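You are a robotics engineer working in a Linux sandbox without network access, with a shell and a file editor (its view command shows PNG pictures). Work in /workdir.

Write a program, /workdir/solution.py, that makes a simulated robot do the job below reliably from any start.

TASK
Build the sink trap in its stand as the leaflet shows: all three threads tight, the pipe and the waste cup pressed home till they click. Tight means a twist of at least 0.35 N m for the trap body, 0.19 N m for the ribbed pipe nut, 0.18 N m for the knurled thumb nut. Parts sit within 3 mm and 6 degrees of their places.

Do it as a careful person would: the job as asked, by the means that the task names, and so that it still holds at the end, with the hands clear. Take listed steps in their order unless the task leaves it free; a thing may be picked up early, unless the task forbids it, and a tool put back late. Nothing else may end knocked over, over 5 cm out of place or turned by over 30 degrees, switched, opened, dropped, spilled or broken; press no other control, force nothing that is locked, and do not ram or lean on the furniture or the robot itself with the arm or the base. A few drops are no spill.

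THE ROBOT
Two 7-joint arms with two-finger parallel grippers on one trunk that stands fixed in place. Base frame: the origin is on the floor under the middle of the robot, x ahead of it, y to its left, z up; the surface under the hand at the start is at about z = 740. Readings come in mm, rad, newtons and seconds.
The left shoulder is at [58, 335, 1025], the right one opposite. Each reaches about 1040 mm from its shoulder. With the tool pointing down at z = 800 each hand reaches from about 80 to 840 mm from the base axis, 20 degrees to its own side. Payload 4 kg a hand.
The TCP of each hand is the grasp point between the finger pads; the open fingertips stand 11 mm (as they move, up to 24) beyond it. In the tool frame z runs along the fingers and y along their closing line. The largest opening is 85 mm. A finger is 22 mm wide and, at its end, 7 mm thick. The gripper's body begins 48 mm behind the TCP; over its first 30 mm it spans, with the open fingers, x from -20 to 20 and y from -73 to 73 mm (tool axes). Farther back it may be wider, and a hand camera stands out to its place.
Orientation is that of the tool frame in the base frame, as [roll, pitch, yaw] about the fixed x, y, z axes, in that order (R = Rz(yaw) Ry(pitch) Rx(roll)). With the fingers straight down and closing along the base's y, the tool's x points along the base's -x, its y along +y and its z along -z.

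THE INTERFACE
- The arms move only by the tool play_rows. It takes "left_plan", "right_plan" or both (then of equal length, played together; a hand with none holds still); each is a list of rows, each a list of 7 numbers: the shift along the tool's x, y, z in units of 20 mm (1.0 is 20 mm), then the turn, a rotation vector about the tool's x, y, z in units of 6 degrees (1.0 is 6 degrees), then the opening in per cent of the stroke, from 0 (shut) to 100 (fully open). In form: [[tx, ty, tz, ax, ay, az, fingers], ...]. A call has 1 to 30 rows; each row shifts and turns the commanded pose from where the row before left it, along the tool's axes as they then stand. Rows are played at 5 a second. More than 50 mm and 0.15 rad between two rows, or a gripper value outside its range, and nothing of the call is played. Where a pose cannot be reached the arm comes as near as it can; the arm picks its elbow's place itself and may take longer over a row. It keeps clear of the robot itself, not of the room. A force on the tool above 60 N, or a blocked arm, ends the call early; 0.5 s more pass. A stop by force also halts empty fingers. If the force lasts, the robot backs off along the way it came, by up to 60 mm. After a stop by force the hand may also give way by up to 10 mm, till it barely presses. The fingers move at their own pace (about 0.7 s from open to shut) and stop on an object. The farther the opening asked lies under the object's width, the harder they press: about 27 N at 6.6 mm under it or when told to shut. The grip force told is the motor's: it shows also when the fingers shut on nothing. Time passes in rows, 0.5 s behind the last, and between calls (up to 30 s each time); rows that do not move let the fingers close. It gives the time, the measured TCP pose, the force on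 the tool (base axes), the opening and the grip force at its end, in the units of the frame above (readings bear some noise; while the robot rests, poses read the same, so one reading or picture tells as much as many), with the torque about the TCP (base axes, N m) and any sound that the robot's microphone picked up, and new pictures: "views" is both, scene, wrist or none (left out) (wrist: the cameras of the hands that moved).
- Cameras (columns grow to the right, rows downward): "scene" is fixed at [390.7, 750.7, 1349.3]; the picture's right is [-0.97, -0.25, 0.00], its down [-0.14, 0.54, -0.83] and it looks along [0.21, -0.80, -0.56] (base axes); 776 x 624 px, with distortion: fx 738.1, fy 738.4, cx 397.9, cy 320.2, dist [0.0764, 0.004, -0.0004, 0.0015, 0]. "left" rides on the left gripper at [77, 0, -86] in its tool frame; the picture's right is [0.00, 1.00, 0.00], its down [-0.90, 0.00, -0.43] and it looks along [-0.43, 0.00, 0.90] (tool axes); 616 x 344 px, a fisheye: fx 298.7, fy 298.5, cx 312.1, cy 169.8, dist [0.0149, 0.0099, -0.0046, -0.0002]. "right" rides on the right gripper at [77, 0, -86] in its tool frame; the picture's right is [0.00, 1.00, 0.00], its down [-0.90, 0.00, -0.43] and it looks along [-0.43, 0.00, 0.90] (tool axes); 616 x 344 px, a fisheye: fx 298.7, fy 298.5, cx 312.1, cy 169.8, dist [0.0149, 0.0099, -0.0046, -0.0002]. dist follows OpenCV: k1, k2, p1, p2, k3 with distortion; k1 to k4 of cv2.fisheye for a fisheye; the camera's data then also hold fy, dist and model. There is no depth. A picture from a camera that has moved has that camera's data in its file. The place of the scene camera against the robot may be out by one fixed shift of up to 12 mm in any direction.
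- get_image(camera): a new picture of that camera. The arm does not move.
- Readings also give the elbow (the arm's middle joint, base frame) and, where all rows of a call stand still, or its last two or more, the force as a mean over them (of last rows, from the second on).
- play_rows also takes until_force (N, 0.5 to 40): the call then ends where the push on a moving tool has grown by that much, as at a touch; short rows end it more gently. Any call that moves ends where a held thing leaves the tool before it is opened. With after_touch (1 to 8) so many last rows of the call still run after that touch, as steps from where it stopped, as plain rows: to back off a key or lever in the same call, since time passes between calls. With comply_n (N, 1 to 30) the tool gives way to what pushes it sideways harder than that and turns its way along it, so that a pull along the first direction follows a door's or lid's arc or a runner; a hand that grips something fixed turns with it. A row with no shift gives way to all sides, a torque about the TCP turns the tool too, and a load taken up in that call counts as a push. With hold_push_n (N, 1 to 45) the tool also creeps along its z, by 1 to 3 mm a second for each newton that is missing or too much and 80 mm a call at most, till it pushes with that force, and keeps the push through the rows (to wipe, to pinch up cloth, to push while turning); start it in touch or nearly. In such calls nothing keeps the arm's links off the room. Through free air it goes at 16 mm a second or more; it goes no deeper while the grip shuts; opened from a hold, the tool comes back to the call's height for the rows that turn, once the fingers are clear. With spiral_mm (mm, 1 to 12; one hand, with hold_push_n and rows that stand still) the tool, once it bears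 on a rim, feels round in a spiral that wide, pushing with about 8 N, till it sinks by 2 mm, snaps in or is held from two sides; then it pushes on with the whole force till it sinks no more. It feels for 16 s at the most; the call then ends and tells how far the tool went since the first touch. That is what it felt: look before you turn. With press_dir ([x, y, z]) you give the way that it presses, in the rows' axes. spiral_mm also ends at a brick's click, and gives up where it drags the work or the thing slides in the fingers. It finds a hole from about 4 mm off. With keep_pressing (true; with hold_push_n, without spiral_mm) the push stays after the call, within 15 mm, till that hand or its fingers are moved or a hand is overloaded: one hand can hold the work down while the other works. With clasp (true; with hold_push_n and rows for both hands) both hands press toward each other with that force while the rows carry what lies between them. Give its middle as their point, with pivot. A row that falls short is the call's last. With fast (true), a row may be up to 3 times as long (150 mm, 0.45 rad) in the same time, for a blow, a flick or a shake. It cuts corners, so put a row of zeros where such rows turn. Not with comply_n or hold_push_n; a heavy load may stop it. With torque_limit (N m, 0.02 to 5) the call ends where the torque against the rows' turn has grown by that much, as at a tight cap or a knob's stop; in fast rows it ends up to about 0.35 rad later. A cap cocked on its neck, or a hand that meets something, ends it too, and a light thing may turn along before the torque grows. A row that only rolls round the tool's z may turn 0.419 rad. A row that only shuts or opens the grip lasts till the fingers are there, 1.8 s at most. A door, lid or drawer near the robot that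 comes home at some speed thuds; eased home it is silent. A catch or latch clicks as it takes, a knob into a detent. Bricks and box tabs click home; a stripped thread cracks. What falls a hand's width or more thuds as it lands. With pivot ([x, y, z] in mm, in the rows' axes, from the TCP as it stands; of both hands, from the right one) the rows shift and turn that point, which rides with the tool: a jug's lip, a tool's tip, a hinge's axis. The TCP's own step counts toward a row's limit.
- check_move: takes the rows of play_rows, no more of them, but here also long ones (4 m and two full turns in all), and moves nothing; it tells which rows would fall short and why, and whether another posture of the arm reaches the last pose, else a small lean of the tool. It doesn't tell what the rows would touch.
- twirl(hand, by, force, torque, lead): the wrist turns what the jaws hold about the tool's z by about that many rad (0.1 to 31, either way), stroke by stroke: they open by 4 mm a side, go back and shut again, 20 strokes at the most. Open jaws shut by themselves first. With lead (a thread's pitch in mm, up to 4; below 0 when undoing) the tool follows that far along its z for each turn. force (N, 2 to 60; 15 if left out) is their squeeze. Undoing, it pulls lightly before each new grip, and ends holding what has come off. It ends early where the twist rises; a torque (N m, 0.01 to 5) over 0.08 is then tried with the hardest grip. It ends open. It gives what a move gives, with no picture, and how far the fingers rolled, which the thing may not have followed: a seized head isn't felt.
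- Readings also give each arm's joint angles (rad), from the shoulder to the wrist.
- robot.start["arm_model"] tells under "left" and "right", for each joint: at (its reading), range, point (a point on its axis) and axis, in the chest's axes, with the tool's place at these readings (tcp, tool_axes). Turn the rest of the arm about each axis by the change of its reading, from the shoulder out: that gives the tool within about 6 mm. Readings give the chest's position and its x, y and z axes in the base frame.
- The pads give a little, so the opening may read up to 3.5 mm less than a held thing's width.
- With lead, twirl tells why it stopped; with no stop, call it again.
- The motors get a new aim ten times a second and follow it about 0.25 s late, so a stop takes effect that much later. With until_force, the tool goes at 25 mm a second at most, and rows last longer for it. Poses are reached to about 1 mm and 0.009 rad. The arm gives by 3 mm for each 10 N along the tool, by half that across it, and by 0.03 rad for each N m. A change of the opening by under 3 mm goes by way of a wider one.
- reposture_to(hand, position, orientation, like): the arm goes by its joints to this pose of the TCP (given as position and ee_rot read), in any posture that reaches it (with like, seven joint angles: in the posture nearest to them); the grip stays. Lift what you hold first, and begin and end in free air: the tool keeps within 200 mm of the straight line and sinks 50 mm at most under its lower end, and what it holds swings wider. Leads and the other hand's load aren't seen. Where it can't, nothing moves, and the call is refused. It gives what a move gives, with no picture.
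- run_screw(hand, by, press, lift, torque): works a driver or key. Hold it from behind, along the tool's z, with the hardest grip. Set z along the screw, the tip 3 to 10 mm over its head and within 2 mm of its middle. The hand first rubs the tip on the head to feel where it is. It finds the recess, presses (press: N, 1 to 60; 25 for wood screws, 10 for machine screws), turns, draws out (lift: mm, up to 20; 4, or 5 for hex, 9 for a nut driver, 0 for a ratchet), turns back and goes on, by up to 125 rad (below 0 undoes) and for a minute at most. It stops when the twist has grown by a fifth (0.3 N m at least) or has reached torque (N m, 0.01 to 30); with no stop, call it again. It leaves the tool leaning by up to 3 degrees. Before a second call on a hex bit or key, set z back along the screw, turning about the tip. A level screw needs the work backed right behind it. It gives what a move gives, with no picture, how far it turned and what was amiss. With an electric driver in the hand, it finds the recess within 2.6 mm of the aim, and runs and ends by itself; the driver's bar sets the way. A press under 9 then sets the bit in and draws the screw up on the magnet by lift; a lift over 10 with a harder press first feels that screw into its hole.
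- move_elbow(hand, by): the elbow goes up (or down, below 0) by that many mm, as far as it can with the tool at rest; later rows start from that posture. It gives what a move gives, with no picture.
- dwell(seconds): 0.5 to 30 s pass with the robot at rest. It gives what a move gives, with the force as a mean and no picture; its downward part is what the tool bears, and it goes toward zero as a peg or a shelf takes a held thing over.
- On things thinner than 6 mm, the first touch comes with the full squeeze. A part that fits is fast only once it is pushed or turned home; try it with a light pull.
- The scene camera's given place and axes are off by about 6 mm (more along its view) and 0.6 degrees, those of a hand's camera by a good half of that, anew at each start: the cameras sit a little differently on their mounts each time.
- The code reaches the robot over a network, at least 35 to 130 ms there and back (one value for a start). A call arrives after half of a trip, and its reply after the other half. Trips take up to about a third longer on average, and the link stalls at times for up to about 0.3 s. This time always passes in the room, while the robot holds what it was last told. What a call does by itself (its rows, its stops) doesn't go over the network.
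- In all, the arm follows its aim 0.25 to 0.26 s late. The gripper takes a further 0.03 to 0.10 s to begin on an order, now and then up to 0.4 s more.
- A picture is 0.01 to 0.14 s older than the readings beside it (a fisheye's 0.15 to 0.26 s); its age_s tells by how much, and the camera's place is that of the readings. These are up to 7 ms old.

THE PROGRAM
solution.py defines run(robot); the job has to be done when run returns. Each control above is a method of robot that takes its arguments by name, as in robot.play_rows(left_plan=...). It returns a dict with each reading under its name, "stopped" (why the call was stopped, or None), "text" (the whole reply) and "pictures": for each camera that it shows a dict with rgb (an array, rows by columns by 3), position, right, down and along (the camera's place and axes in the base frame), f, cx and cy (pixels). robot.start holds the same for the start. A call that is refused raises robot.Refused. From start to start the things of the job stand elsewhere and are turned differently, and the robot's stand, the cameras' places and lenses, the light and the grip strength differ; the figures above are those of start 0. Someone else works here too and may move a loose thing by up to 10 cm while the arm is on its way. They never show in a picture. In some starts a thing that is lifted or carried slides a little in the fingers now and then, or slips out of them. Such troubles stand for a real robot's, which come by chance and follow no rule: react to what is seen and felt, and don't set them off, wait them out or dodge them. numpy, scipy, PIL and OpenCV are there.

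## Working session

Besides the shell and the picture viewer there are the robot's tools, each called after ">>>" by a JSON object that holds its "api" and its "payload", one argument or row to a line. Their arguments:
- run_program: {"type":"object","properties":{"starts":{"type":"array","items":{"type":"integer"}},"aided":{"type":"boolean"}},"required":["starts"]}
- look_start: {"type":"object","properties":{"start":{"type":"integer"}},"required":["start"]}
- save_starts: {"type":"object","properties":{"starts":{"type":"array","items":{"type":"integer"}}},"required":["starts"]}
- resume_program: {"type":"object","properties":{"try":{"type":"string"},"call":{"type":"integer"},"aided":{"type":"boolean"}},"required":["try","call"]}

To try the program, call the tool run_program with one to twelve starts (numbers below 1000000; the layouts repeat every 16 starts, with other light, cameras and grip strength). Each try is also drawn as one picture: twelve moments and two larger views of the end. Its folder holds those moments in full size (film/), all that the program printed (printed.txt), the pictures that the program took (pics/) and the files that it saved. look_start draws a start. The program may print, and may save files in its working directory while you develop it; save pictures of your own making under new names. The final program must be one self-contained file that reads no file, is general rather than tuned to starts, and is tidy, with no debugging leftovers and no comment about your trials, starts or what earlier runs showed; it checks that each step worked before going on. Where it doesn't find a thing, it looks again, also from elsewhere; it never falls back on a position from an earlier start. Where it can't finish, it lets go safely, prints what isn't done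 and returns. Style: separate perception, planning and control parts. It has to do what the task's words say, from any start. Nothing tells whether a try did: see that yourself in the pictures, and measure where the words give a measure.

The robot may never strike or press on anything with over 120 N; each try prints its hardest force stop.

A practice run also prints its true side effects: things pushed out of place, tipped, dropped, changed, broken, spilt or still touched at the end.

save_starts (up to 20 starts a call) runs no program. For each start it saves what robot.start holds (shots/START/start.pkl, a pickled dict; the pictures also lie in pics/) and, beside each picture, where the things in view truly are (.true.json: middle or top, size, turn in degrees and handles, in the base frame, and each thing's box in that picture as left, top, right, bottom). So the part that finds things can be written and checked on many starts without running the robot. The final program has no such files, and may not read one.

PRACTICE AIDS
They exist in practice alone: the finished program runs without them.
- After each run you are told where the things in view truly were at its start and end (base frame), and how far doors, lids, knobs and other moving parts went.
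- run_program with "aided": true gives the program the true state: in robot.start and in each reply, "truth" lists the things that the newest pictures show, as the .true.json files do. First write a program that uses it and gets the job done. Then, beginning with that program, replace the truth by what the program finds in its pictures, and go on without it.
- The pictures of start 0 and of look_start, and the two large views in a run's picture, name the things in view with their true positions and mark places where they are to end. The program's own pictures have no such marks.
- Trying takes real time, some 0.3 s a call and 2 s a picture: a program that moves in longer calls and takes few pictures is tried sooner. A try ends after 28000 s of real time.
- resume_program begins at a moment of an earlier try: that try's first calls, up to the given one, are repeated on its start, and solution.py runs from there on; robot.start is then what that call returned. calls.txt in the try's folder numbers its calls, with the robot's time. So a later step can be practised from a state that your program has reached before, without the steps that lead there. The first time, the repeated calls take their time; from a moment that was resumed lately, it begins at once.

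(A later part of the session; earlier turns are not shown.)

```bash
cd /workdir && wc -l src/* && ls dev w | head -80
```

```text
    24 src/a_head.py
   217 src/c_geom.py
   161 src/d_parts.py
   238 src/e_view.py
   301 src/f_find.py
   537 src/g_plan.py
   169 src/h_control.py
   568 src/i_job.py
  2215 total
dev:
base.py
build.sh
cam.py
col.py
data.py
e1.py
e10.py
e11.py
e12.py
e13.py
e14.py
e15.py
e16.py
e17.py
e18.py
e19.py
e2.py
e20.py
e21.py
e22.py
e23.py
e24.py
e25.py
e26.py
e27.py
e28.py
e3.py
e4.py
e5.py
e6.py
e7.py
e8.py
e9.py
ed.py
fake.py
handgeo.py
hooks.py
mont.py
pr.sh
rec.py
room.py
shape.py
tr.sh
x_rings.py

w:
a.png
all0.png
all1.png
b.png
e1.py
e2.py
e3.py
e4.py
e5.py
e6.py
e7.py
k1.py
k2.py
lay.png
lay.py
m.png
o.png
o1
o2
prof
q1.py
q2.py
q3.py
q4.py
q5.py
q6.py
q6.txt
q7.py
q8.py
q8.txt
r1.png
r1.py
r2.py
```

```bash
cd /workdir && cat src/a_head* src/c_geom* src/d_parts*
```

```text
"""Builds the sink trap in its stand.

Parts of this file: the parts' shapes, geometry, perception, planning, control, the job.
Lengths are in mm, angles in degrees and forces in newtons, all in the base frame.
"""
import heapq
import itertools
from contextlib import suppress
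from dataclasses import dataclass, field, replace
from functools import cache, cached_property

import cv2
import numpy as np
from scipy import ndimage
from scipy.optimize import linear_sum_assignment
from scipy.spatial.transform import Rotation

UP = np.array([0.0, 0.0, 1.0])


class Trouble(Exception):
    """A step did not come out as planned."""


# ---------------------------------------------------------------- geometry

def unit(v):
    v = np.asarray(v, float)
    return v / np.maximum(np.linalg.norm(v, axis=-1, keepdims=True), 1e-9)


def turn(rotvec):
    """The rotation matrix of a rotation vector in degrees."""
    return cv2.Rodrigues(np.radians(np.asarray(rotvec, float)))[0]


def heading(angle):
    a = np.radians(angle)
    return np.stack([np.cos(a), np.sin(a), np.zeros_like(a)], -1)


def bearing(v):
    return float(np.degrees(np.arctan2(v[1], v[0])))


def wrap(angle, period=360.0):
    return (angle + period / 2) % period - period / 2


def angle_between(a, b):
    return float(np.degrees(np.arccos(np.clip(unit(a) @ unit(b), -1, 1))))


def swing(a, b):
    """The shortest rotation that takes direction a to direction b."""
    normal = np.cross(a, b)
    if np.linalg.norm(normal) < 1e-9:
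        normal = np.cross(a, [1.0, 0.3, 0.0])
    return turn(unit(normal) * angle_between(a, b))


FINGERS_DOWN = np.diag([-1.0, 1.0, -1.0])


@dataclass(frozen=True)
class Pose:
    """A hand's pose: fingers down, turned by yaw (not wrapped), then leaned towards `lean`."""
    p: np.ndarray
    yaw: float
    lean: tuple = (0.0, 0.0)

    @cached_property
    def R(self):
        return turn([self.lean[1], -self.lean[0], 0]) @ turn(UP * self.yaw) @ FINGERS_DOWN

    @staticmethod
    def of(p, R, near_yaw):
        lean = unit(R[:2, 2]) * angle_between(R[:, 2], -UP)
        flat = turn([lean[1], -lean[0], 0]).T @ R @ FINGERS_DOWN
        return Pose(np.array(p, float), near_yaw + wrap(bearing(flat[:, 0]) - near_yaw), tuple(lean))

    def moved(self, shift):
        return replace(self, p=self.p + shift)

    def backed(self, distance):
        return self.moved(-self.R[:, 2] * distance)

    def at_height(self, z):
        return self.moved(UP * (z - self.p[2]))

    def turned(self, angle, about):
        """Turned about the upright through a point."""
        R = turn(UP * angle)
        return Pose(about + R @ (self.p - about), self.yaw + angle, tuple(R[:2, :2] @ self.lean))

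    def towards(self, other, share):
        lean = np.add(self.lean, np.subtract(other.lean, self.lean) * share)
        return Pose(self.p + (other.p - self.p) * share, self.yaw + (other.yaw - self.yaw) * share, tuple(lean))


def finger_reach(opening):
    """How far the fingertips stand beyond the TCP: they swing forward as they close."""
    return 57.15 * np.sqrt(1 - ((opening / 2 - 5) / 57.15) ** 2) - 32.5


@dataclass(frozen=True)
class Place:
    """Where a thing is: the middle of its foot and its axes, z being the leaflet's up."""
    p: np.ndarray
    R: np.ndarray = field(default_factory=lambda: np.eye(3))

    @property
    def axis(self):
        return self.R[:, 2]

    @property
    def tilt(self):
        return angle_between(self.axis, UP)

    @property
    def yaw(self):
        return bearing(self.R[:, 0])

    def at(self, height):
        return self.p + self.axis * height

    def moved(self, shift):
        return Place(self.p + shift, self.R)

    def turned(self, R, about):
        return Place(about + R @ (self.p - about), R @ self.R)


def from_frame(frame, points):
    return np.asarray(points, float) @ frame.R.T + frame.p


def into_frame(frame, points):
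    return (np.asarray(points, float) - frame.p) @ frame.R


def carried_by(frame, place):
    return Place(from_frame(frame, place.p), frame.R @ place.R)


def relative_to(frame, place):
    return Place(into_frame(frame, place.p), frame.R.T @ place.R)


class Lathe:
    """A solid of revolution. Its profile, (radius, height), runs up the outside and down the inside."""
    GRAIN, BORDER = 0.25, 12.0

    def __init__(self, profile, frame=None, band=()):
        self.profile = np.array(profile, float)
        self.frame = frame or Place(np.zeros(3))
        self.band = band
        self.high = self.profile.max(0) + self.BORDER
        self.low = np.array([0.0, self.profile[:, 1].min() - self.BORDER])
        solid = np.zeros(np.rint((self.high - self.low) / self.GRAIN).astype(int)[::-1] + 1, np.uint8)
        cv2.fillPoly(solid, [np.rint((self.profile - self.low) / self.GRAIN * 16).astype(np.int32)], 1, shift=4)
        outside, inside = (ndimage.distance_transform_edt(solid == v) for v in (0, 1))
        self.field = (outside - np.maximum(inside - 1, 0)) * self.GRAIN

    def distance(self, points):
        q = into_frame(self.frame, points)
        flat = np.stack([np.hypot(q[..., 0], q[..., 1]), q[..., 2]], -1)
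        near = np.clip(flat, self.low, self.high)
        cell = np.rint((near - self.low) / self.GRAIN).astype(int)
        return self.field[cell[..., 1], cell[..., 0]] + np.linalg.norm(flat - near, axis=-1)

    def edges(self, eye, spacing):
        """The rims and the outline as seen from `eye`: points, steps along them, and the way out of the solid."""
        eye, found = into_frame(self.frame, eye), []
        sides = np.roll(self.profile, -1, 0) - self.profile
        faces = unit(sides)[:, ::-1] * [1, -1]
        for (r, h), below, above in zip(self.profile, np.roll(faces, 1, 0), faces):
            a = np.linspace(0, 360, int(2 * np.pi * r / spacing), endpoint=False)
            sight = np.stack([heading(a) @ eye - r, np.full(len(a), eye[2] - h)], 1)
            outline = (sight @ below) * (sight @ above) < 0
            out = (heading(a) * (below + above)[0] + UP * (below + above)[1]) * outline[:, None]
            rim = np.stack([heading(a) * r + UP * h, heading(a + 90), out], 1)
            found.append(rim[outline | (below @ above < 0.4)])
        for (r, h), inward in zip(self.band, (UP, -UP)):
            a = np.linspace(0, 360, int(2 * np.pi * r / spacing), endpoint=False)
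            found.append(np.stack([heading(a) * r + UP * h, heading(a + 90), np.tile(inward, (len(a), 1))], 1))
        for start, side, (out, up) in zip(self.profile, sides, faces):
            cosine = (out * start[0] + up * (start[1] - eye[2])) / max(out * np.hypot(*eye[:2]), 1e-6)
            if out > 0.1 and abs(cosine) < 0.98:
                count = int(np.linalg.norm(side) / spacing)
                line = np.array([[start + side * (k + 0.5) / count, unit(side), (out, up)] for k in range(count)])
                for a in bearing(eye) + np.degrees(np.arccos(cosine)) * np.array([-1, 1]):
                    found.append(line.reshape(-1, 3, 2) @ np.array([heading(a), UP]))
        points, along, out = np.vstack(found).swapaxes(0, 1)
        return from_frame(self.frame, points), along @ self.frame.R.T * spacing, out @ self.frame.R.T

    def circle(self, radius, height):
        return from_frame(self.frame, heading(np.arange(0, 360, 15)) * radius + UP * height)

    @cached_property
    def hulls(self):
        """Convex sets of points whose pictures together cover the outline."""
        return [np.vstack([self.circle(*a), self.circle(*b)])
                for a, b in zip(self.profile, self.profile[1:]) if b[1] > a[1]]

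    @cached_property
    def bore(self):
        """The two ends of the hole that goes right through, if there is one."""
        top = self.profile[self.profile[:, 1] == self.profile[:, 1].max()][-1]
        return [self.circle(*top), self.circle(*self.profile[-1])] if self.profile[:, 0].min() > 0 else []


class Block:
    """A box between two corners."""
    bore = ()

    def __init__(self, low, high):
        self.middle, self.half = np.add(low, high) / 2, np.abs(np.subtract(high, low)) / 2

    def distance(self, points):
        gap = np.abs(points - self.middle) - self.half
        return np.linalg.norm(np.maximum(gap, 0), axis=-1) + np.minimum(gap.max(-1), 0)

    def edges(self, eye, spacing):
        """The level edges, short of the rounded corners."""
        points, tangents = [], []
        for k, side, top in itertools.product((0, 1), (-1, 1), (-1, 1)):
            along = np.eye(3)[k]
            steps = np.arange(12 - self.half[k], self.half[k] - 12, 1.5 * spacing)
            points.append(self.middle + self.half * (side * np.eye(3)[1 - k] + top * UP) + np.outer(steps, along))
            tangents.append(np.tile(along, (len(steps), 1)))
        return np.vstack(points), np.vstack(tangents) * spacing, np.vstack(tangents) * 0

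    def skin(self, spacing):
        counts = np.ceil(2 * self.half / spacing).astype(int) + 1
        grid = np.stack(np.meshgrid(*(np.linspace(-1, 1, n) for n in counts)), -1).reshape(-1, 3)
        return self.middle + self.half * grid[np.abs(grid).max(1) > 0.999]

    @cached_property
    def hulls(self):
        return [self.skin(40)]


# ---------------------------------------------------------------- the parts and the hand

@dataclass(frozen=True, eq=False)
class Part:
    name: str
    colour: str
    pieces: tuple

    @cached_property
    def height(self):
        return self.skin[:, 2].max()

    @cached_property
    def radius(self):
        return self.pieces[0].profile[:, 0].max()

    def distance(self, place, points):
        local = into_frame(place, points)
        return np.min([piece.distance(local) for piece in self.pieces], 0)

    @property
    def round(self):
        return self not in (STAND, BODY)

    @property
    def is_seal(self):
        return self.height < 8

    @cached_property
    def skin(self):
        return np.unique(np.vstack([hull for piece in self.pieces for hull in piece.hulls]).round(3), axis=0)

    @cached_property
    def span(self):
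        """How far it reaches from its middle."""
        return np.linalg.norm(self.skin - UP * self.height / 2, axis=1).max()

    def middle(self, place):
        return place.at(self.height / 2)

    def flipped(self, place):
        return place.turned(turn(place.R[:, 1] * 180), self.middle(place))

    def lowest(self, place):
        return from_frame(place, self.skin)[:, 2].min()

    def highest(self, place):
        return from_frame(place, self.skin)[:, 2].max()


OUTLET = Place(np.array([0.0, 0.0, 31.0]), turn([0, 90, 0]))
STAND = Part("stand", "brown", (
    Lathe([(41, 20), (41, 42.5), (39.5, 44), (28.5, 44), (27.5, 20)]), Block((-75, -65, 0), (75, 65, 20))))
BOWL = Part("bowl", "white", (
    Lathe([(0, 0), (24, 0), (27, 3), (27, 41), (29.7, 44.7), (29.7, 50), (24, 50), (24, 60.5), (22.5, 62),
           (20.4, 62), (20.4, 5), (0, 5)]),))
BOWL_SEAL = Part("bowl seal", "black", (
    Lathe([(27, 0), (28.5, 0.5), (28.9, 2), (28.5, 3.5), (26.8, 4), (25.1, 3.5), (24.5, 2), (24.9, 0.6)]),))
BODY = Part("trap body", "white", (
    Lathe([(28.7, 0), (28.7, 49.7), (24, 55.3), (19, 55.3), (19, 68), (16.8, 68), (16.8, 42.3), (25, 42.3), (25, 0)]),
    Lathe([(16, 22), (16, 49.5), (13.5, 49.5), (13.5, 22)], OUTLET)))
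PIPE = Part("inlet pipe", "white", (
    Lathe([(15.5, 0), (15.5, 78), (13.8, 78), (13.8, 0)], band=[(15.8, 68), (15.8, 71.2)]),))
PIPE_SEAL = Part("pipe seal", "red", (Lathe([(19.4, 0), (19.4, 5.5), (18.6, 6), (16.7, 6), (17, 0)]),))
PIPE_NUT = Part("pipe nut", "white", (
    Lathe([(24.5, 0), (24.5, 17.8), (23.2, 19.3), (16.3, 19.3), (16.3, 17.5), (20.8, 17.5), (20.8, 0)]),))
CUP = Part("waste cup", "grey", (
    Lathe([(0, 20), (15.7, 20), (15.7, 0), (19.5, 0), (19.5, 21.5), (28.5, 28.2), (28.5, 40.2), (21.7, 40.2),
           (21.7, 43), (19.9, 43), (19.9, 27), (0, 27)]),
    Lathe([(0, 25), (3, 25), (3, 47), (1.5, 48.5), (0, 48.5)])))
GASKET = Part("sink gasket", "blue", (
    Lathe([(28.7, 0), (28.7, 4), (28.2, 4.5), (23.6, 4.5), (23.2, 4), (23.2, 0)]),))
FLANGE = Part("waste flange", "grey", (
    Lathe([(0, 0), (17, 0), (19.3, 12), (29.6, 12), (29.6, 13.6), (27.7, 15), (18.5, 15), (16.8, 12.5), (16, 1.8),
           (0, 1.8)]),))
THUMB_NUT = Part("thumb nut", "grey", (
    Lathe([(0, 10), (3.2, 10), (3.2, 0), (9.6, 0), (9.6, 3.5), (6.2, 7), (6.2, 14), (14.1, 19.3), (14.1, 28.7),
           (12.5, 31), (0, 31)]),))
DRYING_BOARD = Part("drying board", "green", (Block((-155, -410, 0), (155, 410, 7)),))
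PARTS = (STAND, BOWL, BOWL_SEAL, BODY, PIPE, PIPE_SEAL, PIPE_NUT, CUP, GASKET, FLANGE, THUMB_NUT)
LYING = {CUP: 72, FLANGE: 45, THUMB_NUT: 78}


def finger_blocks(opening):
    """The moving parts of a hand, in the tool frame."""
    tip, inner = finger_reach(opening), opening / 2
    return [Block((-half, side * near, tip - back), (half, side * far, tip - front))
            for side in (-1, 1)
            for half, near, far, front, back in [(11, inner, inner + 8, 0, 18), (11, inner, inner + 14, 18, 40),
                                                 (14, inner - 1, inner + 26, 40, 56),
                                                 (20, inner / 2 + 2, inner / 2 + 50, 56, 85)]]


HAND_BLOCKS = [Block((-38, -38, -230), (38, 38, -75)), Block((-52, -15, -118), (-33, 15, -75)),
               Block((38, -17, -135), (99, 17, -76)), Block((35, -48, -160), (77, 48, -135)),
               Block((-20, -62, -95), (20, 62, -60))]


@dataclass(frozen=True)
class Room:
    """The table with its drying board and the walls, placed by the board's middle; the leaflet; a stand's plate."""
    middle: np.ndarray
    leaflet: Place
    stand: Place = None

    TABLE_Z, BOARD_Z, RIB_Z = 740.0, 747.0, 754.0
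    BOARD = np.array([155.0, 410.0])
    TABLE = np.array([[-415.0, -595.0], [385.0, 595.0]])
    RIBS = {BOWL_SEAL: (50, 160), PIPE_SEAL: (90, -150), GASKET: (-5, -270)}
    LEAFLET = Block((0, -212, -200), (305, 212, 0))

    def ground(self, points):
        """The height of what things stand on."""
        flat = points[..., :2] - self.middle
        height = np.where((np.abs(flat) < self.BOARD).all(-1), self.BOARD_Z, self.TABLE_Z)
        for seal, rib in self.RIBS.items():
            height = np.where((np.abs(flat - rib) < (seal.radius + 6, 7.5)).all(-1), self.RIB_Z, height)
        if self.stand:
            plate = STAND.pieces[1]
            over = (np.abs(into_frame(self.stand, points)[..., :2]) < plate.half[:2]).all(-1)
            height = np.where(over, self.stand.p[2] + 2 * plate.half[2], height)
        return height

    def on_table(self, points, border=0):
        flat = points[..., :2] - self.middle
        return ((flat > self.TABLE[0] + border) & (flat < self.TABLE[1] - border)).all(-1)

    def rest(self, part, R, middle):
        """The part, turned by R, lowered to the ground with its middle over a point."""
        place = Place(np.array([*middle[:2], 0.0]) - R[:, 2] * part.height / 2, R)
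        skin = from_frame(place, part.skin)
        return place.moved(UP * (self.ground(skin) - skin[:, 2]).max())

    def levelled(self, part, place):
        """The part set flat on the ground, on the end that is lower."""
        level = swing(place.axis, UP if place.tilt < 90 else -UP)
        return self.rest(part, level @ place.R, part.middle(place))

    def leaning(self, part, place):
        """The part tipped off a step that runs under it, if there is one."""
        level = self.levelled(part, place)
        heights = self.ground(from_frame(level, part.skin))
        if np.ptp(heights) == 0:
            return None
        tipped = [self.rest(part, turn(heading(way) * tilt) @ level.R, part.middle(level))
                  for way in range(0, 360, 15) for tilt in range(6, 31, 2)]
        return min(tipped, key=lambda other: part.middle(other)[2])

    def settled(self, part, place):
        """Where a part comes to rest that is let go in this place."""
        tilt = 0 if place.tilt < 45 else LYING.get(part, 90)
        axis = turn(heading(bearing(place.axis) + 90) * tilt) @ UP
        return self.rest(part, swing(place.axis, axis) @ place.R, part.middle(place))

    def distance(self, points):
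        """How far points are from the leaflet and the walls."""
        flat = points[..., :2] - self.middle
        walls = np.minimum(flat[..., 1] - self.TABLE[0, 1], self.TABLE[1, 0] - flat[..., 0])
        return np.minimum(walls, self.LEAFLET.distance(into_frame(self.leaflet, points)))
```

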